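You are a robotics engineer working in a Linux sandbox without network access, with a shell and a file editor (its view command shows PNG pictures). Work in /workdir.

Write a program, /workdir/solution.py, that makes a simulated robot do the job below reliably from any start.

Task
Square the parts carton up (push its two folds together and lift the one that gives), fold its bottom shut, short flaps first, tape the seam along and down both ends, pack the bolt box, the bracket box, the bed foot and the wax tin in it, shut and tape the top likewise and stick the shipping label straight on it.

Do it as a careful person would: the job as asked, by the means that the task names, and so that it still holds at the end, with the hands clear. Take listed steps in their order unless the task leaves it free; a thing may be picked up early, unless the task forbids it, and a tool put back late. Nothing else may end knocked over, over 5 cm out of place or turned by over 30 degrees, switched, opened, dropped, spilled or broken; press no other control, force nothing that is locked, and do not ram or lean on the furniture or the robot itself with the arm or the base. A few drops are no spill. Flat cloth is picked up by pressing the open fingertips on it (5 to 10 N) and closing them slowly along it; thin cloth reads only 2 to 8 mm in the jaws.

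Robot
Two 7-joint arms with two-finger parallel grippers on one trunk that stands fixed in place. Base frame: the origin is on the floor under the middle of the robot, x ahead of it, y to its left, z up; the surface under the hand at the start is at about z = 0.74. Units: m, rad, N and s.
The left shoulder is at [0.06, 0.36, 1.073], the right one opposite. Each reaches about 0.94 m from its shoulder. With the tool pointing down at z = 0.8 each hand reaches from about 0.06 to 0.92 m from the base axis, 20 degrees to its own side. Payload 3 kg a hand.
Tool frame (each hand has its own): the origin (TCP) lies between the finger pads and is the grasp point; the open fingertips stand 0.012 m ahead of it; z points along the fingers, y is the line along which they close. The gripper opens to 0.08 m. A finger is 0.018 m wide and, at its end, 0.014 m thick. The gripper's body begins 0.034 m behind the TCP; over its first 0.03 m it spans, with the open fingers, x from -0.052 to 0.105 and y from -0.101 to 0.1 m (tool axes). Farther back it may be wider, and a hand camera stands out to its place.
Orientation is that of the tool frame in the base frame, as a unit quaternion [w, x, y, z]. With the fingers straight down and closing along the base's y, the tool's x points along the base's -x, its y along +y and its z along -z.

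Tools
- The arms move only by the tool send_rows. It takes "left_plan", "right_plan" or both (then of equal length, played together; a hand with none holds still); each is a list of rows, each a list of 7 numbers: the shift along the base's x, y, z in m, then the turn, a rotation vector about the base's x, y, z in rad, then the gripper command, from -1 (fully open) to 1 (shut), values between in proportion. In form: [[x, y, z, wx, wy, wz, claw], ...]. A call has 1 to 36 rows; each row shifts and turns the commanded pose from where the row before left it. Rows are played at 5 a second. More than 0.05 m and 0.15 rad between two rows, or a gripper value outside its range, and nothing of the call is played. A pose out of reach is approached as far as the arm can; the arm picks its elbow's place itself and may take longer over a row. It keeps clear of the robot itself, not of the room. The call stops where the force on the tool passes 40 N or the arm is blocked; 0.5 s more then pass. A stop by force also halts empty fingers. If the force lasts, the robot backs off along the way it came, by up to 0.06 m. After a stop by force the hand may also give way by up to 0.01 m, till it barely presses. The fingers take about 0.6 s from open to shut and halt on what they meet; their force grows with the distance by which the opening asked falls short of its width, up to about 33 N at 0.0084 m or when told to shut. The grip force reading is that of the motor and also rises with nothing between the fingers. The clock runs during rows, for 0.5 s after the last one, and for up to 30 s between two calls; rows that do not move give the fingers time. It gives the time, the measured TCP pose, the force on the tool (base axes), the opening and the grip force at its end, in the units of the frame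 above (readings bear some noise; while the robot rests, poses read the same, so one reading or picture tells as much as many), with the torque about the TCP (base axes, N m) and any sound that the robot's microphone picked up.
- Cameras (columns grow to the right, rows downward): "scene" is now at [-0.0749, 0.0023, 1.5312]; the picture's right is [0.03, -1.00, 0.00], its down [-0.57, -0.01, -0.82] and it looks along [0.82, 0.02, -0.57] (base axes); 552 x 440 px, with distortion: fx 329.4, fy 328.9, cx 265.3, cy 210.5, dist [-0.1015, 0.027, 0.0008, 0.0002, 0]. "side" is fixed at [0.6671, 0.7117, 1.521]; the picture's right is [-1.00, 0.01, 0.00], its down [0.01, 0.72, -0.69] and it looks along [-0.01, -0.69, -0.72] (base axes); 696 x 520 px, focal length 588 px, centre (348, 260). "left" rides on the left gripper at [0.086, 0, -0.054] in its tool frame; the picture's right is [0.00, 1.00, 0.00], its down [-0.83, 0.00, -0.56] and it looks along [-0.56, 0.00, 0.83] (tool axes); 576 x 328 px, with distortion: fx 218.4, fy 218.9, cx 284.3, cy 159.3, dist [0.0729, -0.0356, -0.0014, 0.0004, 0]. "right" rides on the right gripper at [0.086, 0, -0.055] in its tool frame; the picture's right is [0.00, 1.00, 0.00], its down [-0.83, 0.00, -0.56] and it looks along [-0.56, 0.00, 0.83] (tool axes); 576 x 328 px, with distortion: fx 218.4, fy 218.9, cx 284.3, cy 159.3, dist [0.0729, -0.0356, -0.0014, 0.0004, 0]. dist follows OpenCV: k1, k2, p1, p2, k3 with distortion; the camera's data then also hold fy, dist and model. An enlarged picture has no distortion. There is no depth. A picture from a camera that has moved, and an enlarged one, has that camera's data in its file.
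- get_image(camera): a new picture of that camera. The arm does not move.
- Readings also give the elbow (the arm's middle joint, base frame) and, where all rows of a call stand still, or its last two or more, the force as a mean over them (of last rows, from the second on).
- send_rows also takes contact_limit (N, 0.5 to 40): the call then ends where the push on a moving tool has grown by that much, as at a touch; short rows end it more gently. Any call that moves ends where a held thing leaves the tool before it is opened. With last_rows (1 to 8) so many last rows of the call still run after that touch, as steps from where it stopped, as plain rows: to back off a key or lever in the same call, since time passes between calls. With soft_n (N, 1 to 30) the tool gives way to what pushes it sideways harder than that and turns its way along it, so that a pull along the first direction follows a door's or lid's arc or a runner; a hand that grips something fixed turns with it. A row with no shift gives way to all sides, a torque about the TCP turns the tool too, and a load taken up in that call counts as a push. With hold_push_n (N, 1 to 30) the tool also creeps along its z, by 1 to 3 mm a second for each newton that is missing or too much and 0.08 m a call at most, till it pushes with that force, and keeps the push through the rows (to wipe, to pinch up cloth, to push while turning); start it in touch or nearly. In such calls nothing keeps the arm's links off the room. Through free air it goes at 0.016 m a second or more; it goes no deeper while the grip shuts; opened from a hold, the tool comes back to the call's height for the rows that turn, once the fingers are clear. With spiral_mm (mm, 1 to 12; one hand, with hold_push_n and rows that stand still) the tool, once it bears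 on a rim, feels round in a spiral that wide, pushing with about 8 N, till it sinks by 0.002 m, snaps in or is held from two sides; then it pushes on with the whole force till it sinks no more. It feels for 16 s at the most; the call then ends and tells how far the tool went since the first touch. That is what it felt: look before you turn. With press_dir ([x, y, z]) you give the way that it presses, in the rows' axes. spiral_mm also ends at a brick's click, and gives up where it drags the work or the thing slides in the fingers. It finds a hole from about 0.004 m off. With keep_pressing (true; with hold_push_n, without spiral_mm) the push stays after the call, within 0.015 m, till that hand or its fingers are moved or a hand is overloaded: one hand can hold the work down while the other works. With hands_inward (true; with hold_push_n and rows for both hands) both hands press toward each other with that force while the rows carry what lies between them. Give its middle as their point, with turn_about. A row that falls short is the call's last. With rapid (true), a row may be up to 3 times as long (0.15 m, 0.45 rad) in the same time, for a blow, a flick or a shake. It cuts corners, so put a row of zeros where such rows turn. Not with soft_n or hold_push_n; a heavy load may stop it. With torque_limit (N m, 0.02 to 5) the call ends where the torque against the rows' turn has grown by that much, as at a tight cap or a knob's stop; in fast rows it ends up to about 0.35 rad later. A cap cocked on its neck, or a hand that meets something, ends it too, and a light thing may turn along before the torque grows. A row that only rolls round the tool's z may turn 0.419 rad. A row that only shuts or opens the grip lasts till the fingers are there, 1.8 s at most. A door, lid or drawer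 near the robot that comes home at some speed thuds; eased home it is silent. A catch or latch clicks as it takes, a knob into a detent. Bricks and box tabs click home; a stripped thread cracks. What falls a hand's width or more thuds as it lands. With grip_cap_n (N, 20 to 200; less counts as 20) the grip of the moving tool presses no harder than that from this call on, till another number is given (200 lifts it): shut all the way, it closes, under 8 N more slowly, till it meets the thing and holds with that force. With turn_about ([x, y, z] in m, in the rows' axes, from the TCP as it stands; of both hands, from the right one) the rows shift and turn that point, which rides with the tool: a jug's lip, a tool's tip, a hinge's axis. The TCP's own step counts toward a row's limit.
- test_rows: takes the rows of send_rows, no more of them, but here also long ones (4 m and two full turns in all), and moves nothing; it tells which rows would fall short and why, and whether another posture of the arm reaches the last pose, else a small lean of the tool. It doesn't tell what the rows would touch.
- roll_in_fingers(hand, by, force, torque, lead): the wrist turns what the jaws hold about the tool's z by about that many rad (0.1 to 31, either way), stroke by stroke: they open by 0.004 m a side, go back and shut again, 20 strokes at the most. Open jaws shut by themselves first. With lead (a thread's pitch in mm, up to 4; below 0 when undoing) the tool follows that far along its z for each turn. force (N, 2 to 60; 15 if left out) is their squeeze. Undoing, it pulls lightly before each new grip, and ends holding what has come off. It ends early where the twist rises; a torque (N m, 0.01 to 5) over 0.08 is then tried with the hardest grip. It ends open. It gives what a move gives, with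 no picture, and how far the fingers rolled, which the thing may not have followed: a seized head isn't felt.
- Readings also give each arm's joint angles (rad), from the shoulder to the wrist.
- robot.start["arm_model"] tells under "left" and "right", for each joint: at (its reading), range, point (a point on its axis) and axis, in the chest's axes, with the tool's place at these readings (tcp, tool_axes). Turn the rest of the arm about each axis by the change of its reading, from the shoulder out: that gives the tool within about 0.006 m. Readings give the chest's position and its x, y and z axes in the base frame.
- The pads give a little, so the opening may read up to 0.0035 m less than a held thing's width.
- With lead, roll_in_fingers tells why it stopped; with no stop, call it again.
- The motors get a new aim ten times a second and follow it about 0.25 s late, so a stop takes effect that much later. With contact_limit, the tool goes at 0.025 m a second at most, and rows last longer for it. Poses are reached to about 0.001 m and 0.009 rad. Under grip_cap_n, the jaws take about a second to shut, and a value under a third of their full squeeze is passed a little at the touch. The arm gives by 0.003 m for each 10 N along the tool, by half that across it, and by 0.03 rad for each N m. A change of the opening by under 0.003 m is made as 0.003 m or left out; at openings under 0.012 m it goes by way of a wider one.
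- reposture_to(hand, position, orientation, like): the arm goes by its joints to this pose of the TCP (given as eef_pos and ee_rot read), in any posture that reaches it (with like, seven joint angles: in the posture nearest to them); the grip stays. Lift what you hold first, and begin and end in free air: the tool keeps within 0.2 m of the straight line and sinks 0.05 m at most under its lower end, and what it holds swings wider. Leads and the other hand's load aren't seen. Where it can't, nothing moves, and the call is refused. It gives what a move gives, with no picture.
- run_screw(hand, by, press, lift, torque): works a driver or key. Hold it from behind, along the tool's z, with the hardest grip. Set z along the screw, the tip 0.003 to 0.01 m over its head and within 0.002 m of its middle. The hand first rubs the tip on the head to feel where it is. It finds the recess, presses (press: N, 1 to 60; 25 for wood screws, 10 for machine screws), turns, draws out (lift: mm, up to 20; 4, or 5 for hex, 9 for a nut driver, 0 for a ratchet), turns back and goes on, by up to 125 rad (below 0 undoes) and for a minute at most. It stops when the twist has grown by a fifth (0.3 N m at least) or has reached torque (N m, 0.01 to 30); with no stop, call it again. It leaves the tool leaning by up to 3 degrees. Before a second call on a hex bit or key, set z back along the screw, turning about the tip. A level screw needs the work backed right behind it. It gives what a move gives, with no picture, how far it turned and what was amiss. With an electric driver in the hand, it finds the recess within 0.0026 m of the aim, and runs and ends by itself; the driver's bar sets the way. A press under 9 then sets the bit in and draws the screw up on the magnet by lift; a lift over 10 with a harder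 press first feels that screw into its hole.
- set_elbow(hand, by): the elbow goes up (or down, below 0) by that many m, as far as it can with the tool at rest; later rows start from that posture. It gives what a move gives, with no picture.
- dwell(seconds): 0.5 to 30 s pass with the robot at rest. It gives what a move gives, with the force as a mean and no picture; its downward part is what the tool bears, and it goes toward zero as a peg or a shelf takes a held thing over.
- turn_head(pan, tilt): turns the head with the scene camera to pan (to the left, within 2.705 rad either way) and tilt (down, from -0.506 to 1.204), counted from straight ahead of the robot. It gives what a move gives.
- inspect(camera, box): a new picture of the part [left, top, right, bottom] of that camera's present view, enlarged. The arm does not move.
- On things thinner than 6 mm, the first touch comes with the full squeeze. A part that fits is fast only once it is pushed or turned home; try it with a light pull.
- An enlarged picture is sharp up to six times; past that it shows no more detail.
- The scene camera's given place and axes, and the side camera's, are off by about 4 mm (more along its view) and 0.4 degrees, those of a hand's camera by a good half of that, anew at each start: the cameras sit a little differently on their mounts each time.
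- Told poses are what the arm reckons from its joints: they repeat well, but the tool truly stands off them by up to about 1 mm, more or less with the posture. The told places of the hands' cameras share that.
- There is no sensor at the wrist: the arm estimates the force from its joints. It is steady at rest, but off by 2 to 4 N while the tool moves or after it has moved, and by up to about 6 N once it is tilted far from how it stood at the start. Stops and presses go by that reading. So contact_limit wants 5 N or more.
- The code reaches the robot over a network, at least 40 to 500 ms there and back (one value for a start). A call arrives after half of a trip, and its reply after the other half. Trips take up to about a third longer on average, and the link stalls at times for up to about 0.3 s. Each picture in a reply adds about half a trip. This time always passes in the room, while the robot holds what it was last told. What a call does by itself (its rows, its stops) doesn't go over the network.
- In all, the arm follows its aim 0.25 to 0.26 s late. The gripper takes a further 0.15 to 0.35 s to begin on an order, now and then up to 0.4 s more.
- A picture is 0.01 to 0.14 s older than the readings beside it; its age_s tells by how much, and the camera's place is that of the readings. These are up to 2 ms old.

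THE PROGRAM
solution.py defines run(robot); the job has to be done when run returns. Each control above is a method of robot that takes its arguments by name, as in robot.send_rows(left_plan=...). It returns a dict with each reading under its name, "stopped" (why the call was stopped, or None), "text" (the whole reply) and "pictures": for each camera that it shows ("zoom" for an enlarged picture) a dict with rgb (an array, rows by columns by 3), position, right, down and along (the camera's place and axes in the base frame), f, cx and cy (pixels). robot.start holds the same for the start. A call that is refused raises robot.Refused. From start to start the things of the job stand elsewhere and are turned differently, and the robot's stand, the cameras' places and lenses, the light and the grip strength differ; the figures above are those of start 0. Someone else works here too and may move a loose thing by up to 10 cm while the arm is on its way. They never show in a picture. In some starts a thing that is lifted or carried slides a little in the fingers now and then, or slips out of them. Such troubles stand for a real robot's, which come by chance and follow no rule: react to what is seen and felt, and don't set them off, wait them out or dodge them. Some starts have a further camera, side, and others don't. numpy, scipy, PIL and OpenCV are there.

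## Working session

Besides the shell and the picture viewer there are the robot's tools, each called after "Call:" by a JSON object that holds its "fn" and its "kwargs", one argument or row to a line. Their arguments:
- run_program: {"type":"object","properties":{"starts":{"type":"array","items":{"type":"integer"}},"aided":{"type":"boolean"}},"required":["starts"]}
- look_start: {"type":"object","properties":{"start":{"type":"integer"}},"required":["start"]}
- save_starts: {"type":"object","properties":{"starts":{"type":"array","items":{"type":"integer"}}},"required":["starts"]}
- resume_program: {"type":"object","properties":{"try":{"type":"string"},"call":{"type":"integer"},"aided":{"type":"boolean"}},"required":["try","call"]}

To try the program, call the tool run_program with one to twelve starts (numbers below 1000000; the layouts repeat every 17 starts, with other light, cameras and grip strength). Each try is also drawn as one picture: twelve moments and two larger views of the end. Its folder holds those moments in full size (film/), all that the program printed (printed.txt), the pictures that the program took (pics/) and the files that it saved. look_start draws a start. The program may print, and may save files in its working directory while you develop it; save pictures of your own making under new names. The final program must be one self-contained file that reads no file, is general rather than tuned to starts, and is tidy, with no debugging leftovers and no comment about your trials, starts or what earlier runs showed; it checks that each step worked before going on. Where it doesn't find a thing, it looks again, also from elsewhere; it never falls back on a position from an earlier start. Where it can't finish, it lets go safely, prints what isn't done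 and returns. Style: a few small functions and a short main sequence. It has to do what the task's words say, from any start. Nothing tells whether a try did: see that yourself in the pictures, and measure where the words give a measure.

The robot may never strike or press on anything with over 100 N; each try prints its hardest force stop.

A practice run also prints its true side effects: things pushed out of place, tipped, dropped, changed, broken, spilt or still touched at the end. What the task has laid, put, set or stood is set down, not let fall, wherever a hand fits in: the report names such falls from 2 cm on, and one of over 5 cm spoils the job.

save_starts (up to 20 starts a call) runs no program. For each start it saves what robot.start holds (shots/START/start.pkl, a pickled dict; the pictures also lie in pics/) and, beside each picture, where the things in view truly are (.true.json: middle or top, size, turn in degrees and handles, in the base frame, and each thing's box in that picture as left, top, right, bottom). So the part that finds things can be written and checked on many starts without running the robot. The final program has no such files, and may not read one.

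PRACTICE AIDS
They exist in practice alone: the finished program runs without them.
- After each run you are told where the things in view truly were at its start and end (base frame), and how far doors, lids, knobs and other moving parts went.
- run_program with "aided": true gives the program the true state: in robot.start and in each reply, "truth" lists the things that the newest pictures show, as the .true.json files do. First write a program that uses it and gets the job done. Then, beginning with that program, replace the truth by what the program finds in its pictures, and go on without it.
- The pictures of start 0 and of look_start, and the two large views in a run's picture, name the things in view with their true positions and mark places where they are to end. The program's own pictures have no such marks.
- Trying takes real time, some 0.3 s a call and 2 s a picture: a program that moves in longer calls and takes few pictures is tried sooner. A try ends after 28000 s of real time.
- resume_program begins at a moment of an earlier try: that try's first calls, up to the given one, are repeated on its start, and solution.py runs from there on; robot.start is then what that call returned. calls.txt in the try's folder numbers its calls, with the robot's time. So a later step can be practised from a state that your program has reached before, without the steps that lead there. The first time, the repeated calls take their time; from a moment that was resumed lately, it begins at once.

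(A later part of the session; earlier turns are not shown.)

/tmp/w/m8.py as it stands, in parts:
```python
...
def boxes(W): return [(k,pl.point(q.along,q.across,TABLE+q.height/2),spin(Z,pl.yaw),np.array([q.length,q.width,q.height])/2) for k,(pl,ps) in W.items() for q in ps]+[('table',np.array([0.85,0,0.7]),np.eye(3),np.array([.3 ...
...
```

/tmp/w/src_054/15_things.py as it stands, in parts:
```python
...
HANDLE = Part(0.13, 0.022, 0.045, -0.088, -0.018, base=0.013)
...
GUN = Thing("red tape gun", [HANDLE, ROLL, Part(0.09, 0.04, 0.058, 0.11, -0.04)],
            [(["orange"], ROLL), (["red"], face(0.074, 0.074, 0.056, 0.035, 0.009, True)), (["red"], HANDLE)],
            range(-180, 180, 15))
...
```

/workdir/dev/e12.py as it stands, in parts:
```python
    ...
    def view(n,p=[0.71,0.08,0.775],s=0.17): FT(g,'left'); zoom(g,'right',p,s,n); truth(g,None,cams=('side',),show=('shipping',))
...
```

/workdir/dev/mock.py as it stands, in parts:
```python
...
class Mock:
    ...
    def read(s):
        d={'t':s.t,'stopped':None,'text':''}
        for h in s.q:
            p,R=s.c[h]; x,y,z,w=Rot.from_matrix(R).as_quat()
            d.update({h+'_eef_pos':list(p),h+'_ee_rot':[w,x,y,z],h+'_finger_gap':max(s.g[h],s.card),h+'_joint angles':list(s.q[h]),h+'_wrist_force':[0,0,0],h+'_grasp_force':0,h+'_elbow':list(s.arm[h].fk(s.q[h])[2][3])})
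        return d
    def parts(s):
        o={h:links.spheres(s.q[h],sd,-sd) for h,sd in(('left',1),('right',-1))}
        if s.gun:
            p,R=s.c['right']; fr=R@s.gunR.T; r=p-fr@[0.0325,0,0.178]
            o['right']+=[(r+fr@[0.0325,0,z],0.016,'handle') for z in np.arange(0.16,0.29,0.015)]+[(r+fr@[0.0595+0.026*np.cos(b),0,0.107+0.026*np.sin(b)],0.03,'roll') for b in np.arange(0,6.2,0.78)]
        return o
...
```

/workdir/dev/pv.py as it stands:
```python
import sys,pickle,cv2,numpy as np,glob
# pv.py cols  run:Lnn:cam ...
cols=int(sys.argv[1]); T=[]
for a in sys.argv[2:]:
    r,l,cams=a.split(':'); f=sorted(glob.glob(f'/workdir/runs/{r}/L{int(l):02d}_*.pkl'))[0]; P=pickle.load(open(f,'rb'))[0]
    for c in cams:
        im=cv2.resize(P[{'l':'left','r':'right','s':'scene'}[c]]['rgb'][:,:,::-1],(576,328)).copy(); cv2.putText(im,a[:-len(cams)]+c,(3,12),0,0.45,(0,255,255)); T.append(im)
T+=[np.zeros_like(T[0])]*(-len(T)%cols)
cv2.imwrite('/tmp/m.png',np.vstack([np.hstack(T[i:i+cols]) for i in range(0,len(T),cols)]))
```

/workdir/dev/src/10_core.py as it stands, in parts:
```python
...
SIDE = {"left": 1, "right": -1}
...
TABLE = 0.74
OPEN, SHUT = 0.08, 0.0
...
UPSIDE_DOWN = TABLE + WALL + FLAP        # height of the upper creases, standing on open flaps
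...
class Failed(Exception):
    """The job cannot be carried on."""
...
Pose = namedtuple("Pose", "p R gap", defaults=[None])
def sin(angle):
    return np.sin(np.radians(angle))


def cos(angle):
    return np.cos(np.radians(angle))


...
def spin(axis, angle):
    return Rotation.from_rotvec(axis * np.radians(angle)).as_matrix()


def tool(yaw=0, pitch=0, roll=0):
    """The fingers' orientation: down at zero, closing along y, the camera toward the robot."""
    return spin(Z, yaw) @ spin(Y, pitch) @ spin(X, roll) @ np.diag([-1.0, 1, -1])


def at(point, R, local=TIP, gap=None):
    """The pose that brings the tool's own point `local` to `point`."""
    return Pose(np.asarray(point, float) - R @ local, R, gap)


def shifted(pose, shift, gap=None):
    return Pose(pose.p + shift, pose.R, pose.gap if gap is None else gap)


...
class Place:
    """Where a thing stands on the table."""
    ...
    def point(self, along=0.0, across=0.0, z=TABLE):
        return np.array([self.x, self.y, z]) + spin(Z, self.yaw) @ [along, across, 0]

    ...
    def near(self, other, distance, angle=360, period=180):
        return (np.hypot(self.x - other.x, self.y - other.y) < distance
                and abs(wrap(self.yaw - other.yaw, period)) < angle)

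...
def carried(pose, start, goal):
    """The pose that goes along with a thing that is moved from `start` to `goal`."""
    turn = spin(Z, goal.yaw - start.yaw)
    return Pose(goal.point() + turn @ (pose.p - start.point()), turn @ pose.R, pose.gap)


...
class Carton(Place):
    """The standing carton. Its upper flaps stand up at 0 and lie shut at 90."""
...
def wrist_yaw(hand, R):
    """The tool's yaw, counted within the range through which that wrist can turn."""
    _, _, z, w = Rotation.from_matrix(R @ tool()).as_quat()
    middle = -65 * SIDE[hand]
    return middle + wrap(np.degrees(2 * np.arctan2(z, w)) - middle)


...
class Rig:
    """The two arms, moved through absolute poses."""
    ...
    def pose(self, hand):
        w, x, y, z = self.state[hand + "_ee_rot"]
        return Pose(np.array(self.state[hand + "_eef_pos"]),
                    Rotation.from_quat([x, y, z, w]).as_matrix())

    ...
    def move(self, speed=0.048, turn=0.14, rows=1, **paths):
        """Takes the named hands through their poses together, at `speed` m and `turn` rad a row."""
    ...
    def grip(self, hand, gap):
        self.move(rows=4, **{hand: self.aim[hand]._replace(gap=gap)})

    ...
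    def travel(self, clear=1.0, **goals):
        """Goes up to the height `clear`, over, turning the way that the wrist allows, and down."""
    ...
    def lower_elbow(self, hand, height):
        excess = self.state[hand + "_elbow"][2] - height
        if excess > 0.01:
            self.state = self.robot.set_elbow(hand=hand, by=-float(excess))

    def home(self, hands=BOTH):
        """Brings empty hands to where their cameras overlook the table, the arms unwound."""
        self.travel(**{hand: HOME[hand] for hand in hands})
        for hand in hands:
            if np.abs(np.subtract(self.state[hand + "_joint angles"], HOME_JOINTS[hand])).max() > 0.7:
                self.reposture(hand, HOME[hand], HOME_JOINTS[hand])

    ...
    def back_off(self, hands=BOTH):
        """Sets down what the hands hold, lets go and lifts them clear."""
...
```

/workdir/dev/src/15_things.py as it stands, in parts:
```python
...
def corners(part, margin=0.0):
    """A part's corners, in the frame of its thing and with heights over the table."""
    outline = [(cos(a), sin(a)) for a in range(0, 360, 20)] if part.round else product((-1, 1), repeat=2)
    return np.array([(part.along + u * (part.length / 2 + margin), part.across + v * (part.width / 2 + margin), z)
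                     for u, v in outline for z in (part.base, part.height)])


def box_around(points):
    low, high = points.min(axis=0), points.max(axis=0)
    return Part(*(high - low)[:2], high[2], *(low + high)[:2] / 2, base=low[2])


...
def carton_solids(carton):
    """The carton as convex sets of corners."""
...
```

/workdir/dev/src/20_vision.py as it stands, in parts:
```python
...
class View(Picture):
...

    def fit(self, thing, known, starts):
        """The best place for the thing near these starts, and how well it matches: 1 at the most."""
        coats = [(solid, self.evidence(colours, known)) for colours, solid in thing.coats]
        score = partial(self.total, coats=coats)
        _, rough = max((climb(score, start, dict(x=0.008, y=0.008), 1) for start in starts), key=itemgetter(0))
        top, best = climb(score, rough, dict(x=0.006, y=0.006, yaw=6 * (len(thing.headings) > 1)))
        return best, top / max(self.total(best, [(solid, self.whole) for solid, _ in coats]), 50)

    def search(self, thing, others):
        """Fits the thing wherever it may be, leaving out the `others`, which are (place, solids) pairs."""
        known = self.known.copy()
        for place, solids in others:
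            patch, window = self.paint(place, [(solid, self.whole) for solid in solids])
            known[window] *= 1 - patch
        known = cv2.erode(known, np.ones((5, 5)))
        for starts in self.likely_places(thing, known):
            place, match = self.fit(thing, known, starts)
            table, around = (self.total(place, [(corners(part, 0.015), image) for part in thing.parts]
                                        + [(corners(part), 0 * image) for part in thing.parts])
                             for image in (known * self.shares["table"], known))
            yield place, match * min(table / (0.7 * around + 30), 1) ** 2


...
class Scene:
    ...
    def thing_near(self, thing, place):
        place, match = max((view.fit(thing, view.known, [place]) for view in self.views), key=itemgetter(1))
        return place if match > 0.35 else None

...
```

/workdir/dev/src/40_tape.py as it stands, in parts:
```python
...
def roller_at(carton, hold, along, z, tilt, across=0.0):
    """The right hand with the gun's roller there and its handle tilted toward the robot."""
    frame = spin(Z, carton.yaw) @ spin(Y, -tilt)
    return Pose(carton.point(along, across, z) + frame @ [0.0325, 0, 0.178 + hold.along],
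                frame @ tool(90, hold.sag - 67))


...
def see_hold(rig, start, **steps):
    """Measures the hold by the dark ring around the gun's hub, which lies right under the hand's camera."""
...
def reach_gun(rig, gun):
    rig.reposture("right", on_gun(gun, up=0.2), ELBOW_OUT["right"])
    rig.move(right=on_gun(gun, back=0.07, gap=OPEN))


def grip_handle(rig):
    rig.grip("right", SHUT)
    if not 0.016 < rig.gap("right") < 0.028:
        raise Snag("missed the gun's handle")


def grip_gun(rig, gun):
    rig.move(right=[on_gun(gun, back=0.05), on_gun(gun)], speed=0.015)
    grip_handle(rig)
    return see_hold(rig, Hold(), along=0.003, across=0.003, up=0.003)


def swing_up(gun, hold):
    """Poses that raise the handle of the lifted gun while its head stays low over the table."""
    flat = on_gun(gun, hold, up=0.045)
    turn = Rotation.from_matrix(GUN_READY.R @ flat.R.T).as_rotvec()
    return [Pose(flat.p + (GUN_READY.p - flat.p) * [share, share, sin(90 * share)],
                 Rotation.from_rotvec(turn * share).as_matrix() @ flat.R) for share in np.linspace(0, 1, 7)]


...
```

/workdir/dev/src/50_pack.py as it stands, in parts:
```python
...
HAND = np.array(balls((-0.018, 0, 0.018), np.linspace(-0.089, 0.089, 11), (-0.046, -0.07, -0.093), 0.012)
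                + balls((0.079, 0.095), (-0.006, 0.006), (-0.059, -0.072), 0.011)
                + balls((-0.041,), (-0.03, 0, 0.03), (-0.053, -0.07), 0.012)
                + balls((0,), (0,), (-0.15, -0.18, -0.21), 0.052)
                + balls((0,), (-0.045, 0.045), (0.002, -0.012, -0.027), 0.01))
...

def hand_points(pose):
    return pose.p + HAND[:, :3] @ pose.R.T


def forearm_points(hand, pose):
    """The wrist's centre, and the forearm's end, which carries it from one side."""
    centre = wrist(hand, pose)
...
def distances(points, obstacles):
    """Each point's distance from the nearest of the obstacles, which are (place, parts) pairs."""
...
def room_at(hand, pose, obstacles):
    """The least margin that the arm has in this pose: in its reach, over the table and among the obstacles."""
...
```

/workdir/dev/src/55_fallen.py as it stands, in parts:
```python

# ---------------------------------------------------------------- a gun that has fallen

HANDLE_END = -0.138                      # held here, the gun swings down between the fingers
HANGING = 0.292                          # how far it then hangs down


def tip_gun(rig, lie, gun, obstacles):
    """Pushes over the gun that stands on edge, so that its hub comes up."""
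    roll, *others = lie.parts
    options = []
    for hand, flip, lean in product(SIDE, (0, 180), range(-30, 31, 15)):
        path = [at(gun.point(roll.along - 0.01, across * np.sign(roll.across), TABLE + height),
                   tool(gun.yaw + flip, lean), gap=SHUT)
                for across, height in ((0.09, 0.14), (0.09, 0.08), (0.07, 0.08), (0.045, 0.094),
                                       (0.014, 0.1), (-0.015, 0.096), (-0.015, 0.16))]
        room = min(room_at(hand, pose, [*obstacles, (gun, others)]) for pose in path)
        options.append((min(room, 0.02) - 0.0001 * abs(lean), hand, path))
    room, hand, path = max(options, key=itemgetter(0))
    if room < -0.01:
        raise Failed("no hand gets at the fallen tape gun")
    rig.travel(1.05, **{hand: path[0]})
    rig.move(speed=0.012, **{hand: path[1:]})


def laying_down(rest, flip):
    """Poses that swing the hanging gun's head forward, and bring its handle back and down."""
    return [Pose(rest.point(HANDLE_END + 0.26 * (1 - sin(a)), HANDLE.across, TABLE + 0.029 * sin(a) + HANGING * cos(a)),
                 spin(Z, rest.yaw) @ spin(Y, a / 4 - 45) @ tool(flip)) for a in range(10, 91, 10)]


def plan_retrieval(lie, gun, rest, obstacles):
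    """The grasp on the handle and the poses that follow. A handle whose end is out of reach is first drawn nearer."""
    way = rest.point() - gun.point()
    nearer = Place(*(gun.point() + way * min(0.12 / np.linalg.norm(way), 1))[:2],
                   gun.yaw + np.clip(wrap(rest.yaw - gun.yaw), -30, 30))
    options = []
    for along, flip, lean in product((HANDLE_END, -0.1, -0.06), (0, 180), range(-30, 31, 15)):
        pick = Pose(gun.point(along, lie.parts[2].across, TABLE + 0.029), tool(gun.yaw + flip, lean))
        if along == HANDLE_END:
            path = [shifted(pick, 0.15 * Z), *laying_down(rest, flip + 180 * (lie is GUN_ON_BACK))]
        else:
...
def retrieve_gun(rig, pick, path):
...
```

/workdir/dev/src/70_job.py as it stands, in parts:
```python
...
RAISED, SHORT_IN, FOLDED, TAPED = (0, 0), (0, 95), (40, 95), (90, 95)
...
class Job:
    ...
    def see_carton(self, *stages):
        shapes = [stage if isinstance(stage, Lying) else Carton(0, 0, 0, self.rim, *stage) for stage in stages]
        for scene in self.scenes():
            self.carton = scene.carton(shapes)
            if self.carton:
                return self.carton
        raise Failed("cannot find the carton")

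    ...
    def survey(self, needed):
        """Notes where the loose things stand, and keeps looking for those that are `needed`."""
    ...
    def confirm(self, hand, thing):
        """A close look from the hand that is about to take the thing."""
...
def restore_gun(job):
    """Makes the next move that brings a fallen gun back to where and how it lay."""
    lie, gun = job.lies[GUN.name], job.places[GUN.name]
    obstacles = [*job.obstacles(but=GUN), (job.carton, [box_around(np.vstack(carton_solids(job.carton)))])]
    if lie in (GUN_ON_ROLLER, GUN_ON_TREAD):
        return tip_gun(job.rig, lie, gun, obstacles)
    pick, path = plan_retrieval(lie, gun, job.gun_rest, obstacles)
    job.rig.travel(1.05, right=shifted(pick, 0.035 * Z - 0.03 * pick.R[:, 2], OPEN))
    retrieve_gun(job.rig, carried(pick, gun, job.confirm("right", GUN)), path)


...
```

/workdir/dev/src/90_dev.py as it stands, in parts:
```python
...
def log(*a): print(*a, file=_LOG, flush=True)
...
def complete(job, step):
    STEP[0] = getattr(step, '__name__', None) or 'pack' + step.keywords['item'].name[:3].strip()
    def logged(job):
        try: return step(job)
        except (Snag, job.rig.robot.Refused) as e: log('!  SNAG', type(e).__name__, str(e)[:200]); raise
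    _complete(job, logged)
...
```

```bash
cd /workdir/dev; python3 - <<'E'
def sub(f,a,b,n=1):
    s=open('src/'+f).read(); assert s.count(a)>=1,(f,a); open('src/'+f,'w').write(s.replace(a,b) if n==0 else s.replace(a,b,n))
open('src/55_fallen.py','w').write('''

# ---------------------------------------------------------------- a gun that has fallen

HANDLE_END = -0.138                      # held here, the gun swings down between the fingers
HANGING = 0.292                          # how far it then hangs down


def nudge(rig, points, gun, obstacles):
    """Takes a fingertip through the points, of which the first two lie clear of the gun."""
    options = []
    for hand, yaw, lean in product(SIDE, range(0, 360, 15), range(-60, 46, 15)):
        path = [at(point, tool(yaw, lean), (-0.009 * np.sign(lean), 0, 0.012), SHUT) for point in points]
        room = min(room_at(hand, pose, [*obstacles, gun] if k < 2 else obstacles) for k, pose in enumerate(path))
        options.append((min(room, 0.012) + 0.1 * room - 0.00004 * abs(lean), hand, path))
    room, hand, path = max(options, key=itemgetter(0))
    if room < -0.008:
        raise Failed("no hand gets at the fallen tape gun")
    rig.travel(1.05, **{hand: path[0]})
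    rig.move(speed=0.012, **{hand: path[1:]})


def tip_gun(rig, lie, gun, obstacles):
    """Pushes over the gun that stands on edge, so that its hub comes up."""
    roll = lie.parts[0]
    nudge(rig, [gun.point(roll.along - 0.01, across * np.sign(roll.across), TABLE + height)
                for across, height in ((0.085, 0.14), (0.085, 0.078), (0.068, 0.078), (0.043, 0.092),
                                       (0.012, 0.098), (-0.017, 0.094), (-0.017, 0.16))], (gun, lie.parts), obstacles)


def drag_gun(rig, lie, gun, goal, obstacles):
    """Presses on the roll of the flat-lying gun and draws it to `goal`."""
    roll = lie.parts[0]
    nudge(rig, [place.point(roll.along, roll.across, TABLE + height)
                for place, height in ((gun, 0.11), (gun, 0.075), (gun, 0.049), (goal, 0.049), (goal, 0.1))],
          (gun, lie.parts), obstacles)


def laying_down(rest, flip):
    """Poses that swing the hanging gun's head forward, and bring its handle back and down."""
    return [Pose(rest.point(HANDLE_END + 0.26 * (1 - sin(a)), HANDLE.across, TABLE + 0.029 * sin(a) + HANGING * cos(a)),
                 spin(Z, rest.yaw) @ spin(Y, a / 4 - 45) @ tool(flip)) for a in range(10, 91, 10)]


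def plan_hanging(lie, gun, obstacles):
    """The room for the right hand at the end of the handle, the hand's pose there and its turn against the gun."""
    options = []
    for flip, lean in product((0, 180), range(-30, 31, 15)):
        pick = Pose(gun.point(HANDLE_END, lie.parts[2].across, TABLE + 0.029), tool(gun.yaw + flip, lean))
        room = room_at("right", pick, [*obstacles, (gun, lie.parts[:2])])
        options.append((min(room, 0.015) - 0.00005 * abs(lean), pick, flip + 180 * (lie is GUN_ON_BACK)))
    return max(options, key=itemgetter(0))


def within_reach(lie, gun, obstacles):
    """The place nearby to which the gun is best drawn, for the right hand to get at the end of its handle."""
    def merit(goal):
        outline = goal.point() + np.vstack([corners(part) for part in lie.parts]) @ spin(Z, goal.yaw).T
        return (plan_hanging(lie, goal, obstacles)[0] + min(distances(outline, obstacles).min(), 0.01)
                + min(goal.x - 0.64, 0) - 0.02 * np.hypot(goal.x - gun.x, goal.y - gun.y))

    return max((Place(gun.x + x, gun.y + y, gun.yaw)
                for x, y in product(np.arange(-0.3, 0.11, 0.03), np.arange(-0.18, 0.13, 0.03))), key=merit)


def hang_and_lay(rig, pick, path):
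    """Lifts the gun by the end of its handle till it hangs, and lays it down along `path`."""
    rig.move(right=[shifted(pick, 0.03 * Z), pick], speed=0.015)
    grip_handle(rig)
    rig.move(right=shifted(pick, 0.2 * Z), speed=0.02)
    rig.travel(TABLE + HANGING + 0.06, right=path[0])
    rig.move(right=path, speed=0.02)
    rig.grip("right", 0.06)
    rig.move(right=shifted(path[-1], 0.06 * Z), speed=0.02)
''')
sub('50_pack.py','''def hand_points(pose):
    return pose.p + HAND[:, :3] @ pose.R.T
''','''def hand_points(pose):
    points = HAND[:, :3].copy()
    if pose.gap == SHUT:
        points[-6:, 1] *= 0.15
    return pose.p + points @ pose.R.T
''')
f='70_job.py'
sub(f,'''    pick, path = plan_retrieval(lie, gun, job.gun_rest, obstacles)
''','''    room, pick, flip = plan_hanging(lie, gun, obstacles)
    if room < 0.002:
        return drag_gun(job.rig, lie, gun, within_reach(lie, gun, obstacles), obstacles)
''')
sub(f,'''    retrieve_gun(job.rig, carried(pick, gun, job.confirm("right", GUN)), path)''','''    hang_and_lay(job.rig, carried(pick, gun, job.confirm("right", GUN)), laying_down(job.gun_rest, flip))''')
E
cat > /tmp/w/m23.py <<'E'
import sys; sys.argv=['x']; sys.path.insert(0,'/tmp/w')
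from m8 import *
rng=np.random.default_rng(0); c=Carton(0.66,0.04,-47,UPSIDE_DOWN,45,95); rest=Place(0.764,-0.27,10); obs=[(c,[box_around(np.vstack(carton_solids(c)))])]
for k in range(44):
    lie=(GUN,GUN_ON_BACK,GUN_ON_ROLLER,GUN_ON_TREAD)[k%4]; yaw=rng.uniform(-180,180); head=Place(rng.normal(0.76,0.03),rng.normal(-0.26,0.04),yaw); gun=Place(*head.point(-0.14)[:2],yaw)
    if min(distances(gun.point()+corners(p)@spin(Z,yaw).T,obs).min() for p in lie.parts)<0.01: continue
    m=mock.Mock(True); rig=Rig(m); m.card=0.022; m.boxes=boxes({'c':obs[0]}); o='%d %.2f %.2f %.0f'%(k%4,gun.x,gun.y,yaw); t=time.time()
    def last(): return ' [%s]'%' '.join('%s y%d l%d'%(h[0],wrist_yaw(h,a.R),np.degrees(np.arcsin(a.R[2,0]))) for h,a in rig.aim.items() if a.p[2]<1.1)
    try:
        if k%4>1: tip_gun(rig,lie,gun,obs); o+=' tip'+last()
        else:
            if plan_hanging(lie,gun,obs)[0]<0.002:
                g=within_reach(lie,gun,obs); o+=' drag %.2f %.2f'%(g.x,g.y); drag_gun(rig,lie,gun,g,obs); o+=last(); gun=g; rig.home()
            r,pick,flip=plan_hanging(lie,gun,obs); path=laying_down(rest,flip); o+=' hang r%d y%d>%d'%(1e3*r,wrist_yaw('right',pick.R),wrist_yaw('right',path[-1].R))
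            rig.travel(1.05,right=shifted(pick,0.035*Z-0.03*pick.R[:,2],OPEN)); hang_and_lay(rig,pick,path)
    except Failed as e: o+=' FAILED'
    print(o,'err %.3f near %.3f %s %s'%(m.worst,*(m.near+('',''))[:3]),'%.0fs'%(time.time()-t))
E
python3 /tmp/w/m23.py
```

```text
0 0.66 -0.34 49 hang r15 y49>10 err 0.000 near 0.033 right cam table 0s
1 0.88 -0.23 -174 drag 0.73 -0.23 [r y30 l-14] hang r14 y185>190 err 0.000 near 0.036 right neck c 1s
2 0.68 -0.38 38 tip [r y120 l0] err 0.000 near 0.120 right hand table 1s
3 0.87 -0.31 157 tip [r y75 l-14] err 0.000 near 0.108 right cam table 1s
0 0.84 -0.42 129 drag 0.72 -0.42 [r y0 l0] hang r15 y128>10 err 0.000 near 0.033 right cam table 1s
1 0.81 -0.15 -117 drag 0.75 -0.33 [r y105 l-14] hang r14 y63>9 err 0.000 near 0.024 right neck c 1s
3 0.84 -0.15 -135 tip [r y45 l-14] err 0.000 near 0.023 right neck c 0s
0 0.66 -0.38 42 hang r15 y41>10 err 0.000 near 0.033 right cam table 0s
1 0.89 -0.27 173 drag 0.71 -0.30 [r y0 l-14] hang r15 y173>190 err 0.000 near 0.050 right neck c 1s
2 0.70 -0.40 68 tip [r y150 l0] err 0.000 near 0.120 right hand table 1s
3 0.74 -0.38 80 tip [r y45 l0] err 0.000 near 0.120 right hand table 1s
0 0.62 -0.22 -5 hang r15 y-5>10 err 0.000 near 0.033 right cam table 0s
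2 0.67 -0.33 34 tip [r y120 l0] err 0.000 near 0.120 right hand table 1s
3 0.91 -0.27 140 tip [r y45 l-29] err 0.000 near 0.082 right cam table 0s
0 0.92 -0.18 -150 drag 0.71 -0.33 [r y45 l-29] hang r15 y30>190 err 0.000 near 0.040 right neck c 1s
3 0.76 -0.42 107 tip [r y75 l0] err 0.000 near 0.120 right hand table 1s
1 0.65 -0.34 29 hang r15 y28>190 err 0.000 near 0.051 right box table 0s
2 0.84 -0.10 -108 tip [r y-90 l45] err 0.000 near 0.016 right hand c 1s
3 0.87 -0.15 -142 tip [r y30 l-29] err 0.000 near -0.004 right neck c 0s
0 0.61 -0.14 -21 hang r15 y-21>10 err 0.000 near 0.033 right cam table 0s
1 0.88 -0.23 178 drag 0.73 -0.23 [r y45 l-14] hang r14 y178>190 err 0.000 near 0.036 right neck c 1s
2 0.83 -0.39 93 tip [r y0 l-29] err 0.000 near 0.082 right cam table 0s
3 0.78 -0.44 103 tip [r y75 l0] err 0.000 near 0.120 right hand table 1s
0 0.75 -0.37 76 hang r15 y76>10 err 0.000 near 0.033 right cam table 0s
1 0.72 -0.33 82 hang r15 y82>190 err 0.000 near 0.051 right box table 0s
2 0.95 -0.26 -175 tip [r y45 l-29] err 0.000 near 0.062 right neck c 0s
3 0.90 -0.26 165 tip [r y60 l-45] err 0.000 near 0.053 right cam table 0s
0 0.85 -0.40 140 drag 0.70 -0.40 [r y0 l0] hang r15 y140>10 err 0.000 near 0.033 right cam table 1s
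3 0.87 -0.29 155 tip [r y75 l-14] err 0.000 near 0.108 right cam table 1s
0 0.67 -0.38 41 hang r15 y41>10 err 0.000 near 0.033 right cam table 0s
1 0.90 -0.24 -174 drag 0.78 -0.30 [r y15 l-14] hang r13 y185>190 err 0.000 near 0.041 right neck c 1s
2 0.86 -0.26 154 tip [r y0 l-14] err 0.000 near 0.010 right neck c 0s
3 0.91 -0.16 -156 tip [r y60 l-45] err 0.000 near 0.053 right cam table 0s
0 0.92 -0.29 168 drag 0.74 -0.29 [r y135 l29] hang r14 y167>10 err 0.000 near 0.033 right cam table 1s
2 0.86 -0.15 -135 tip [r y-90 l29] err 0.000 near 0.020 right hand c 1s
3 0.60 -0.35 19 tip [r y-15 l0] err 0.000 near 0.083 right hand c 1s
```

```bash
cd /workdir/dev; cat > t10.py <<'E'
FIRST = LAST = 0
DROPS = [6, 3, 7]
class Dropped(Exception): pass
def restored(job):
    job.see_carton(FOLDED, TAPED); job.survey([GUN]); x = TRUTH.get(GUN.name); log('   GUN', x and (x['centre'], x['yaw'], x['tilt']))
    if job.lies[GUN.name] is GUN and job.places[GUN.name].near(job.gun_rest, 0.035, 20, 360): return True
    restore_gun(job)
def finish(job):
    rig = job.rig
    for k in DROPS:
        carton = job.see_carton(FOLDED); job.survey([GUN]); reach_gun(rig, job.places[GUN.name]); gun = job.confirm('right', GUN); job.gun_rest = job.gun_rest or gun
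        hold = grip_gun(rig, gun); log('DROP', k)
        try:
            rig.move(right=swing_up(gun, hold)[:min(k, 6) + 1], speed=0.02, turn=0.1)
            if k > 6:
                see_hold(rig, hold, along=0.003, sag=2); rig.lower_elbow('right', carton.rim + 0.2); a = rig.aim['right']; b = roller_at(carton, hold, 0.154, carton.rim - 0.058, -50); s = min(k - 6, 1) * (0.5 if k == 7 else 1)
                rig.move(right=Pose(a.p + s * (b.p - a.p), Rotation.from_rotvec(s * Rotation.from_matrix(b.R @ a.R.T).as_rotvec()).as_matrix() @ a.R), speed=0.02, turn=0.1)
            rig.grip('right', 0.04); rig.move(right=shifted(rig.aim['right'], -0.04 * rig.aim['right'].R[:, 2]))
        except Snag as e: log('!', e)
        rig.back_off(); complete(job, restored)
E
./mk t10.py
```

```text
(no output)
```

Call:
{"fn": "resume_program", "kwargs": {
  "try": "049_start17",
  "call": 78,
  "aided": true
}}

```text
start 17: the program ran to its end; ended at 569 s after 227 calls; force stops 0; side effects: none; picture: runs/055_start17/film.png
truly, at the start (base frame, m): parts carton middle [0.671, 0.064, 0.742], turned -86.0 degrees; bolt box middle [0.893, 0.164, 0.756], turned 136.0 degrees; parts carton inside top [0.627, 0.061, 0.818], turned -86.0 degrees; bracket box middle [0.895, -0.18, 0.757], turned -3.0 degrees; bed foot middle [0.67, 0.346, 0.758], turned 161.0 degrees; wax tin middle [0.79, -0.465, 0.752], turned -170.0 degrees; shipping label middle [0.8, 0.323, 0.815], turned -74.0 degrees; label feeder middle [0.83, 0.331, 0.777], turned -74.0 degrees; parts carton left bottom flap middle [0.584, 0.094, 0.748], turned to 0.0 degrees (shut 90.0, open 0.0); parts carton left wall middle [0.669, 0.1, 0.748], turned to 2.0 degrees (shut 90.0, open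 0.0); parts carton right bottom flap middle [0.599, -0.126, 0.744], turned to -0.0 degrees (shut 90.0, open 0.0); parts carton back bottom flap middle [0.593, -0.091, 0.751], turned to 0.0 degrees (shut 90.0, open 0.0); parts carton left top flap middle [0.754, 0.105, 0.748], turned to 0.0 degrees (shut 90.0, open 0.0); parts carton front bottom flap middle [0.583, 0.059, 0.742], turned to 0.0 degrees (shut 90.0, open 0.0); parts carton front top flap middle [0.76, 0.07, 0.742], turned to 0.0 degrees (shut 90.0, open 0.0); parts carton right wall middle [0.684, -0.12, 0.744], turned to 2.0 degrees (shut 90.0, open 0.0)
truly, at the end (base frame, m): parts carton middle [0.598, 0.015, 0.866], turned -44.0 degrees; bolt box middle [0.704, 0.46, 0.756], turned 101.0 degrees; parts carton inside top [0.651, 0.07, 0.911], turned -44.0 degrees; bracket box middle [0.663, -0.497, 0.757], turned 53.0 degrees; bed foot middle [0.67, 0.346, 0.758], turned 161.0 degrees; wax tin middle [0.79, -0.465, 0.752], turned -170.0 degrees; shipping label middle [0.8, 0.323, 0.815], turned -74.0 degrees; parts carton right bottom flap middle [0.708, 0.018, 0.909], turned to 95.7 degrees (shut 90.0, open 0.0); parts carton right wall middle [0.734, -0.01, 0.866], turned to 87.4 degrees (shut 90.0, open 0.0); parts carton front bottom flap middle [0.617, 0.035, 0.944], turned to 45.8 degrees (shut 90.0, open 0.0); parts carton right top flap middle [0.733, -0.009, 0.782], turned to 1.0 degrees (shut 90.0, open 0.0); parts carton front top flap middle [0.598, 0.015, 0.778], turned to 0.9 degrees (shut 90.0, open 0.0); red tape gun middle [0.758, -0.052, 0.768], turned 42.0 degrees; parts carton back bottom flap middle [0.689, 0.1, 0.942], turned to 48.6 degrees (shut 90.0, open 0.0); parts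 carton left bottom flap middle [0.599, 0.118, 0.913], turned to 91.0 degrees (shut 90.0, open 0.0); parts carton back wall middle [0.709, 0.121, 0.866], turned to 92.6 degrees (shut 90.0, open 0.0)
truly, parts that move: parts carton left bottom flap turns from 90 (shut) to 0 (open) degrees: 0 at the start, 0 to 91 on the way, 91 at the end; parts carton left wall turns from 90 (shut) to 0 (open) degrees: 2 at the start, 2 to 87.4 on the way, 87.4 at the end; parts carton right bottom flap turns from 90 (shut) to 0 (open) degrees: -0 at the start, -0 to 95.8 on the way, 95.7 at the end; parts carton back bottom flap turns from 90 (shut) to 0 (open) degrees: 0 at the start, 0 to 48.7 on the way, 48.6 at the end; parts carton left top flap turns from 90 (shut) to 0 (open) degrees: 0 at the start, 0 to 0 on the way, 0 at the end; parts carton front bottom flap turns from 90 (shut) to 0 (open) degrees: 0 at the start, 0 to 46 on the way, 45.8 at the end; parts carton front top flap turns from 90 (shut) to 0 (open) degrees: 0 at the start, 0 to 1.2 on the way, 0.9 at the end; parts carton right wall turns from 90 (shut) to 0 (open) degrees: 2 at the start, 2 to 87.4 on the way, 87.4 at the end
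```

```bash
cd /workdir/dev; ./lg 1 'saw|back_off|home'
```

```text
12:24:03
== 055_start17
166.1 #3 L01 x0.659 y0.047 ya-47 DN lo47 sh93 sk-3
172.8 #6 L02 * x0.659 y0.047 ya-47 DN lo47 sh93 sk-3
 near red tape gun moved 1,-2,0 e2.8,-0.3,0.5
.176.9 #8 grip_handle/gr r F1,1,-2 e-1,-0,-1 g21.8
178.5 #10 L03 * x0.659 y0.047 ya-47 DN lo47 sh93 sk-3
 hold al0.5 ac-0.6 up0.7 sag0.0 true al-1.6 y-0.6 sag-0.0 gap 21.8
DROP 6
.184.6 #11 finish r F0,0,-7 e-1,1,-1 g21.8
.186.4 #12 finish/gr r F1,1,-1 e-1,1,-1 g40.6
! STOP finish 1673 call 13 stopped in row 1 (right hand): the held thing left the tool; the commanded pose is now the measured one
! stopped in row 1 (right hand): the held thing left the tool; the commanded pose is now the measured one
201.5 #21 L04 restored x0.659 y0.047 ya-47 DN lo47 sh93 sk-3
! FALLEN red tape gun 3 x0.793 y-0.262 ya142
 GUN None
219.0 #26 L05 restored x0.659 y0.047 ya-47 DN lo47 sh93 sk-3
! FALLEN red tape gun 0 x0.866 y-0.194 ya117
 GUN None
233.7 #31 L06 restored x0.659 y0.047 ya-47 DN lo47 sh93 sk-3
! FALLEN red tape gun 0 x0.745 y-0.222 ya117
 GUN None
241.3 #33 L07 restored* x0.659 y0.047 ya-47 DN lo47 sh93 sk-3 | red tape gun 0.748,-0.224,0.769 y117 t0
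 near red tape gun moved 0,-2,0 e-2.7,-0.3,0.0
.245.0 #35 grip_handle/gr r F0,0,-1 e-1,-1,-1 g22.1
.247.7 #36 hang_and_lay r F1,0,-6 e-0,-2,-1 g21.8
.259.8 #39 hang_and_lay/gr r F0,-2,-5 e-1,-1,-2 g59.8
264.2 #43 L08 restored x0.659 y0.047 ya-47 DN lo47 sh93 sk-3
 GUN None
273.3 #46 L09 restored* x0.659 y0.047 ya-47 DN lo47 sh93 sk-3 | red tape gun 0.769,-0.323,0.769 y10 t0
 near red tape gun moved 2,-2,1 e2.8,1.0,0.5
.277.6 #48 grip_handle/gr r F0,-2,-1 e-0,0,-0 g21.8
279.2 #50 L10 restored* x0.659 y0.047 ya-47 DN lo47 sh93 sk-3
 hold al-0.5 ac-0.7 up0.5 sag0.0 true al-2.8 y-0.4 sag-0.1 gap 21.8
DROP 3
.282.9 #51 finish r F1,0,-7 e0,-0,-1 g21.8
.284.7 #52 finish/gr r F1,-2,-3 e0,0,0 g40.0
300.1 #61 L11 restored x0.654 y0.068 ya-44 DN lo47 sh93 sk-3
304.2 #64 L12 restored x0.654 y0.068 ya-44 DN lo47 sh93 sk-3
! FALLEN red tape gun 1 x0.755 y-0.050 ya42
 GUN None
310.7 #66 L13 restored* x0.654 y0.068 ya-44 DN lo47 sh93 sk-3 | red tape gun 0.758,-0.052,0.768 y42 t179
 near red tape gun None 
! SNAG Snag the red tape gun is no longer there
320.3 #73 L14 restored x0.654 y0.068 ya-44 DN lo47 sh93 sk-3
324.4 #76 L15 restored x0.654 y0.068 ya-44 DN lo47 sh93 sk-3
! FALLEN red tape gun 1 x0.755 y-0.050 ya42
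 GUN None
330.2 #78 L16 restored* x0.654 y0.068 ya-44 DN lo47 sh93 sk-3
 near red tape gun None 
! SNAG Snag the red tape gun is no longer there
339.8 #85 L17 restored x0.654 y0.068 ya-44 DN lo47 sh93 sk-3
343.9 #88 L18 restored x0.654 y0.068 ya-44 DN lo47 sh93 sk-3
! FALLEN red tape gun 1 x0.756 y-0.048 ya42
 GUN None
350.0 #90 L19 restored* x0.654 y0.068 ya-44 DN lo47 sh93 sk-3
 near red tape gun None 
! SNAG Snag the red tape gun is no longer there
359.8 #97 L20 restored x0.654 y0.068 ya-44 DN lo47 sh93 sk-3
363.2 #100 L21 restored x0.654 y0.068 ya-44 DN lo47 sh93 sk-3
! FALLEN red tape gun 1 x0.756 y-0.049 ya42
 GUN None
368.7 #102 L22 restored* x0.654 y0.068 ya-44 DN lo47 sh93 sk-3
 near red tape gun None 
! SNAG Snag the red tape gun is no longer there
378.3 #109 L23 restored x0.654 y0.068 ya-44 DN lo47 sh93 sk-3
382.4 #112 L24 restored x0.654 y0.068 ya-44 DN lo47 sh93 sk-3
! FALLEN red tape gun 1 x0.755 y-0.050 ya43
 GUN None
388.9 #114 L25 restored* x0.654 y0.068 ya-44 DN lo47 sh93 sk-3
 near red tape gun None 
! SNAG Snag the red tape gun is no longer there
398.8 #121 L26 restored x0.654 y0.068 ya-44 DN lo47 sh93 sk-3
403.0 #124 L27 restored x0.654 y0.068 ya-44 DN lo47 sh93 sk-3
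! FALLEN red tape gun 1 x0.755 y-0.049 ya42
 GUN None
408.2 #126 L28 restored* x0.654 y0.068 ya-44 DN lo47 sh93 sk-3
 near red tape gun None 
! SNAG Snag the red tape gun is no longer there
417.8 #133 L29 restored x0.654 y0.068 ya-44 DN lo47 sh93 sk-3
422.1 #136 L30 restored x0.654 y0.068 ya-44 DN lo47 sh93 sk-3
! FALLEN red tape gun 1 x0.756 y-0.049 ya42
 GUN None
428.1 #138 L31 restored* x0.654 y0.068 ya-44 DN lo47 sh93 sk-3
 near red tape gun None 
! SNAG Snag the red tape gun is no longer there
438.9 #146 L32 restored x0.654 y0.068 ya-44 DN lo47 sh93 sk-3
442.5 #149 L33 restored x0.654 y0.068 ya-44 DN lo47 sh93 sk-3
! FALLEN red tape gun 1 x0.755 y-0.049 ya42
 GUN None
447.6 #151 L34 restored* x0.654 y0.068 ya-44 DN lo47 sh93 sk-3
 near red tape gun None 
! SNAG Snag the red tape gun is no longer there
456.4 #158 L35 restored x0.654 y0.068 ya-44 DN lo47 sh93 sk-3
460.7 #161 L36 restored x0.654 y0.068 ya-44 DN lo47 sh93 sk-3
! FALLEN red tape gun 1 x0.755 y-0.050 ya42
 GUN None
466.8 #163 L37 restored* x0.654 y0.068 ya-44 DN lo47 sh93 sk-3
 near red tape gun None 
! SNAG Snag the red tape gun is no longer there
476.4 #170 L38 restored x0.654 y0.068 ya-44 DN lo47 sh93 sk-3
479.8 #173 L39 restored x0.654 y0.068 ya-44 DN lo47 sh93 sk-3
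! FALLEN red tape gun 1 x0.756 y-0.048 ya42
 GUN None
484.9 #175 L40 restored* x0.654 y0.068 ya-44 DN lo47 sh93 sk-3
 near red tape gun None 
! SNAG Snag the red tape gun is no longer there
493.8 #182 L41 restored x0.654 y0.068 ya-44 DN lo47 sh93 sk-3
497.4 #185 L42 restored x0.654 y0.068 ya-44 DN lo47 sh93 sk-3
! FALLEN red tape gun 1 x0.757 y-0.048 ya42
 GUN None
502.9 #187 L43 restored* x0.654 y0.068 ya-44 DN lo47 sh93 sk-3
 near red tape gun None 
! SNAG Snag the red tape gun is no longer there
512.0 #194 L44 restored x0.654 y0.068 ya-44 DN lo47 sh93 sk-3
516.1 #197 L45 restored x0.654 y0.068 ya-44 DN lo47 sh93 sk-3
! FALLEN red tape gun 1 x0.755 y-0.050 ya42
 GUN None
522.4 #199 L46 restored* x0.654 y0.068 ya-44 DN lo47 sh93 sk-3
 near red tape gun None 
! SNAG Snag the red tape gun is no longer there
532.0 #206 L47 restored x0.654 y0.068 ya-44 DN lo47 sh93 sk-3
536.1 #209 L48 restored x0.654 y0.068 ya-44 DN lo47 sh93 sk-3
! FALLEN red tape gun 1 x0.756 y-0.050 ya42
 GUN None
.541.6 #210 restore_gun/tr r F0,-1,-2 e-3,1,0 g80.0
541.6 #211 L49 restored* x0.654 y0.068 ya-44 DN lo47 sh93 sk-3
 near red tape gun None 
! SNAG Snag the red tape gun is no longer there
552.0 #218 L50 restored x0.654 y0.068 ya-44 DN lo47 sh93 sk-3
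556.0 #221 L51 restored x0.654 y0.068 ya-44 DN lo47 sh93 sk-3
! FALLEN red tape gun 1 x0.755 y-0.050 ya42
 GUN None
562.1 #223 L52 restored* x0.654 y0.068 ya-44 DN lo47 sh93 sk-3
 near red tape gun None 
! SNAG Snag the red tape gun is no longer there
! EXC Failed(Snag('the red tape gun is no longer there')) [('finish', 1675), ('complete', 1629), ('complete', 1480)]
```

```bash
cd /workdir/dev; python3 pv.py 3 055_start17:4:r 055_start17:5:r 055_start17:8:r 055_start17:11:r 055_start17:12:r 055_start17:13:r; sed -n '/ 28[2-9]\.\| 29[0-9]\./p' ../runs/055_start17/calls.txt | head; grep -A6 '#52 ' ../runs/055_start17/log.txt | cut -c1-120; ls ../runs/055_start17/film
```

```text
129 282.9 s send_rows
130 284.7 s send_rows
131 285.4 s send_rows
132 286.8 s send_rows
133 288.4 s send_rows
134 290.1 s send_rows
135 291.7 s send_rows
136 296.7 s send_rows
.284.7 #52 finish/gr r F1,-2,-3 e0,0,0 g40.0
.286.8 #54 back_off/gr l F1,0,1 e0,0,0 g80.0
.290.1 #56 back_off/gr r F0,3,-3 e1,0,-0 g59.8
300.1 #61 L11 restored x0.654 y0.068 ya-44 DN lo47 sh93 sk-3
   saw DN lo50 sh91 e-2,4,0.1
304.2 #64 L12 restored x0.654 y0.068 ya-44 DN lo47 sh93 sk-3
!  FALLEN red tape gun 1 x0.755 y-0.050 ya42
00_159s.png
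01_185s.png
02_210s.png
03_241s.png
04_272s.png
05_304s.png
06_340s.png
07_382s.png
08_428s.png
09_476s.png
10_532s.png
11_569s.png
```

View /tmp/m.png

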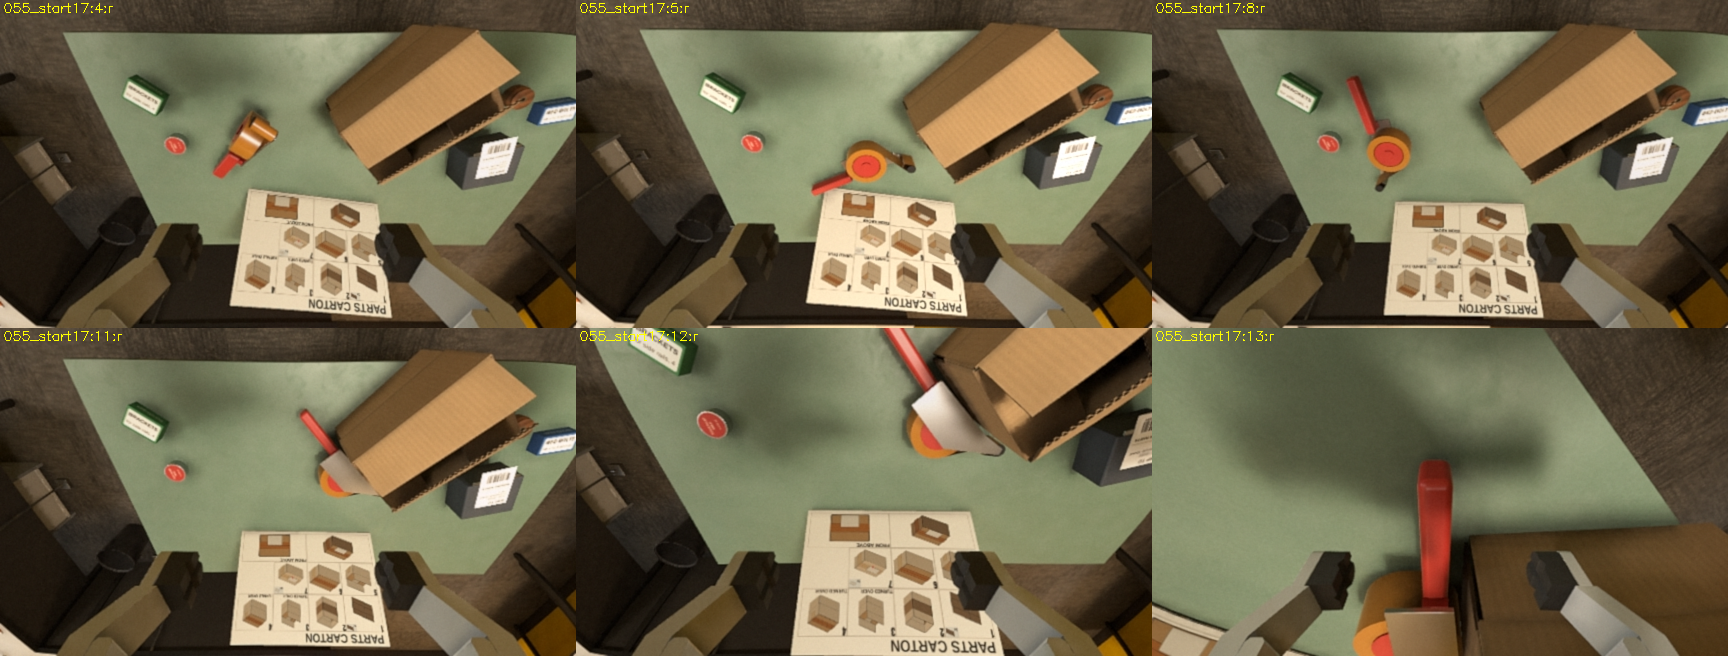

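```bash
cd /workdir/dev; python3 - <<'E'
def sub(f,a,b,n=1):
    s=open('src/'+f).read(); assert s.count(a)>=1,(f,a); open('src/'+f,'w').write(s.replace(a,b) if n==0 else s.replace(a,b,n))
f='20_vision.py'
sub(f,'''    def fit(self, thing, known, starts):
        """The best place for the thing near these starts, and how well it matches: 1 at the most."""''','''    def fit(self, thing, known, starts, expected):
        """The best place for the thing near these starts, and how well its `expected` pixels match: 1 at the most."""''')
sub(f,'[(solid, self.whole) for solid, _ in coats]), 50)','[(solid, expected) for solid, _ in coats]), 50)')
sub(f,'self.fit(thing, known, starts)','self.fit(thing, known, starts, self.whole)')
sub(f,'view.fit(thing, view.known, [place])','view.fit(thing, view.known, [place], 0.8 * view.known + 0.2)')
E
cat /tmp/w/v1.py; grep -A1 -E "L(0[6-9]|1[0-5]) " ../runs/052_start23/log.txt | cut -c1-100 | head -24; grep -A1 -E "L3[2-5] " ../runs/052_start31/log.txt | cut -c1-140; python3 pv.py 2 052_start23:8:lr 052_start31:33:lr
```

```text
import sys,time; sys.path.insert(0,'/workdir/dev'); import vd; globals().update(vd.load())
from collections import defaultdict
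E_=defaultdict(list); bad=[]; tm=defaultdict(float)
def others_of(T,but):
    o=[(Place(*T[t.name]['centre'][:2],T[t.name]['yaw']),[corners(p) for p in t.parts]) for t in (GUN,FEEDER) if t.name in T and t is not but and T[t.name]['centre'][2]<0.83]
    if 'parts carton' in T: c=true_any(T); o.append((c,carton_solids(c)))
    return o
src=vd.shots() if sys.argv[1]=='shots' else vd.looks(sys.argv[1])
for i,(name,P,T,step) in enumerate(src):
    if len(sys.argv)>2 and i%int(sys.argv[2]): continue
    cams=[c for c in('left','right') if c in P]; hover=len(cams)==1 or P['left']['position'][2]<1.0
    if hover and len(cams)==2: continue
    t=time.time(); S=Scene([P[c] for c in cams]); tm['scene']+=time.time()-t
    c=true_any(T) if 'parts carton' in T else None
    for th in (*ITEMS,GUN,FEEDER):
        if th.name not in T: continue
        x=T[th.name]; tp=Place(*x['centre'][:2],x['yaw'])
        if x['tilt']>10 or x['centre'][2]>0.83 or (th in ITEMS and isinstance(c,Carton) and tp.near(c,0.08)): continue
        if hover and np.linalg.norm(P[cams[0]]['position']-x['centre'])>0.175: continue
        t=time.time(); f=S.thing(th,others_of(T,th),Place(tp.x+0.004,tp.y-0.003,tp.yaw+3) if hover else None); tm[th.name]+=time.time()-t
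        k=th.name+('*' if hover else '')
        if f is None: bad.append('%s %s none q%.2f'%(name,k,S.quality)); continue
        e=[1e3*(f.x-tp.x),1e3*(f.y-tp.y),0 if th in(BED_FOOT,WAX_TIN) else wrap(f.yaw-tp.yaw,360 if th is GUN else 180),S.quality]
        if np.hypot(*e[:2])>8 or abs(e[2])>5: bad.append('%s %s %s'%(name,k,np.round(e,1)))
        else: E_[k].append(e)
np.set_printoptions(precision=1)
for k,v in sorted(E_.items()): v=np.array(v); print('%-16s %3d mean'%(k,len(v)),v[:,:3].mean(0),'sd',v[:,:3].std(0),'max',abs(v[:,:3]).max(0),'q %.2f %.2f'%(v[:,3].min(),np.median(v[:,3])))
print(len(bad),'bad:',*bad[:30],sep='\n  '); print({k:round(v,1) for k,v in tm.items()})
 86.1 #41 L06 stand x0.641 y0.077 ya-45 DN lo0 sh0 sk-6
   saw DN lo4 sh4 e-3,-2,0.0
--
101.5 #48 L07 shut x0.642 y0.077 ya-49 DN lo-1 sh101 sk-3
   saw DN lo0 sh45 e1,-4,-0.1
--
116.8 #55 L08 shut x0.643 y0.076 ya-49 DN lo-1 sh104 sk-3
   saw DN lo0 sh46 e2,-4,-0.5
--
132.3 #62 L09 shut x0.644 y0.075 ya-49 DN lo-1 sh106 sk-3
   saw DN lo0 sh45 e1,-2,-0.5
--
147.6 #69 L10 shut x0.642 y0.077 ya-49 DN lo-1 sh107 sk-3
   saw DN lo0 sh45 e2,-4,-0.9
--
162.9 #76 L11 shut x0.643 y0.077 ya-50 DN lo-1 sh110 sk-3
   saw DN lo0 sh43 e1,-2,0.1
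--
178.2 #83 L12 shut x0.642 y0.079 ya-50 DN lo-1 sh107 sk-3
   saw DN lo0 sh46 e2,-4,-0.2
--
193.4 #90 L13 shut x0.642 y0.078 ya-50 DN lo-1 sh111 sk-3
   saw DN lo0 sh46 e3,-4,-0.2
--
491.3 #230 L32 packwax* x0.655 y0.038 ya-46 UP lo-64 sh-41 sk-2
   near wax tin moved 1,-5,0 e0.5,-2.0,-0.0
--
510.2 #240 L33 packwax x0.655 y0.038 ya-46 UP lo-64 sh-41 sk-2 | wax tin 0.622,0.008,0.792 y0 t0
   changed [0.93 0.82]
--
528.9 #251 L34 shut x0.655 y0.028 ya-48 UP lo-64 sh-37 sk-2 | bolt box 0.675,0.053,0.760 y43 t0 | bracket box 0.675,0.050,0.793 y42 t0 | bed
   saw UP lo-65 sh-40 e0,2,0.0
--
545.9 #258 L35 shut x0.656 y0.029 ya-47 UP lo-64 sh94 sk-2
   saw UP lo-65 sh95 e-0,-1,1.6
```

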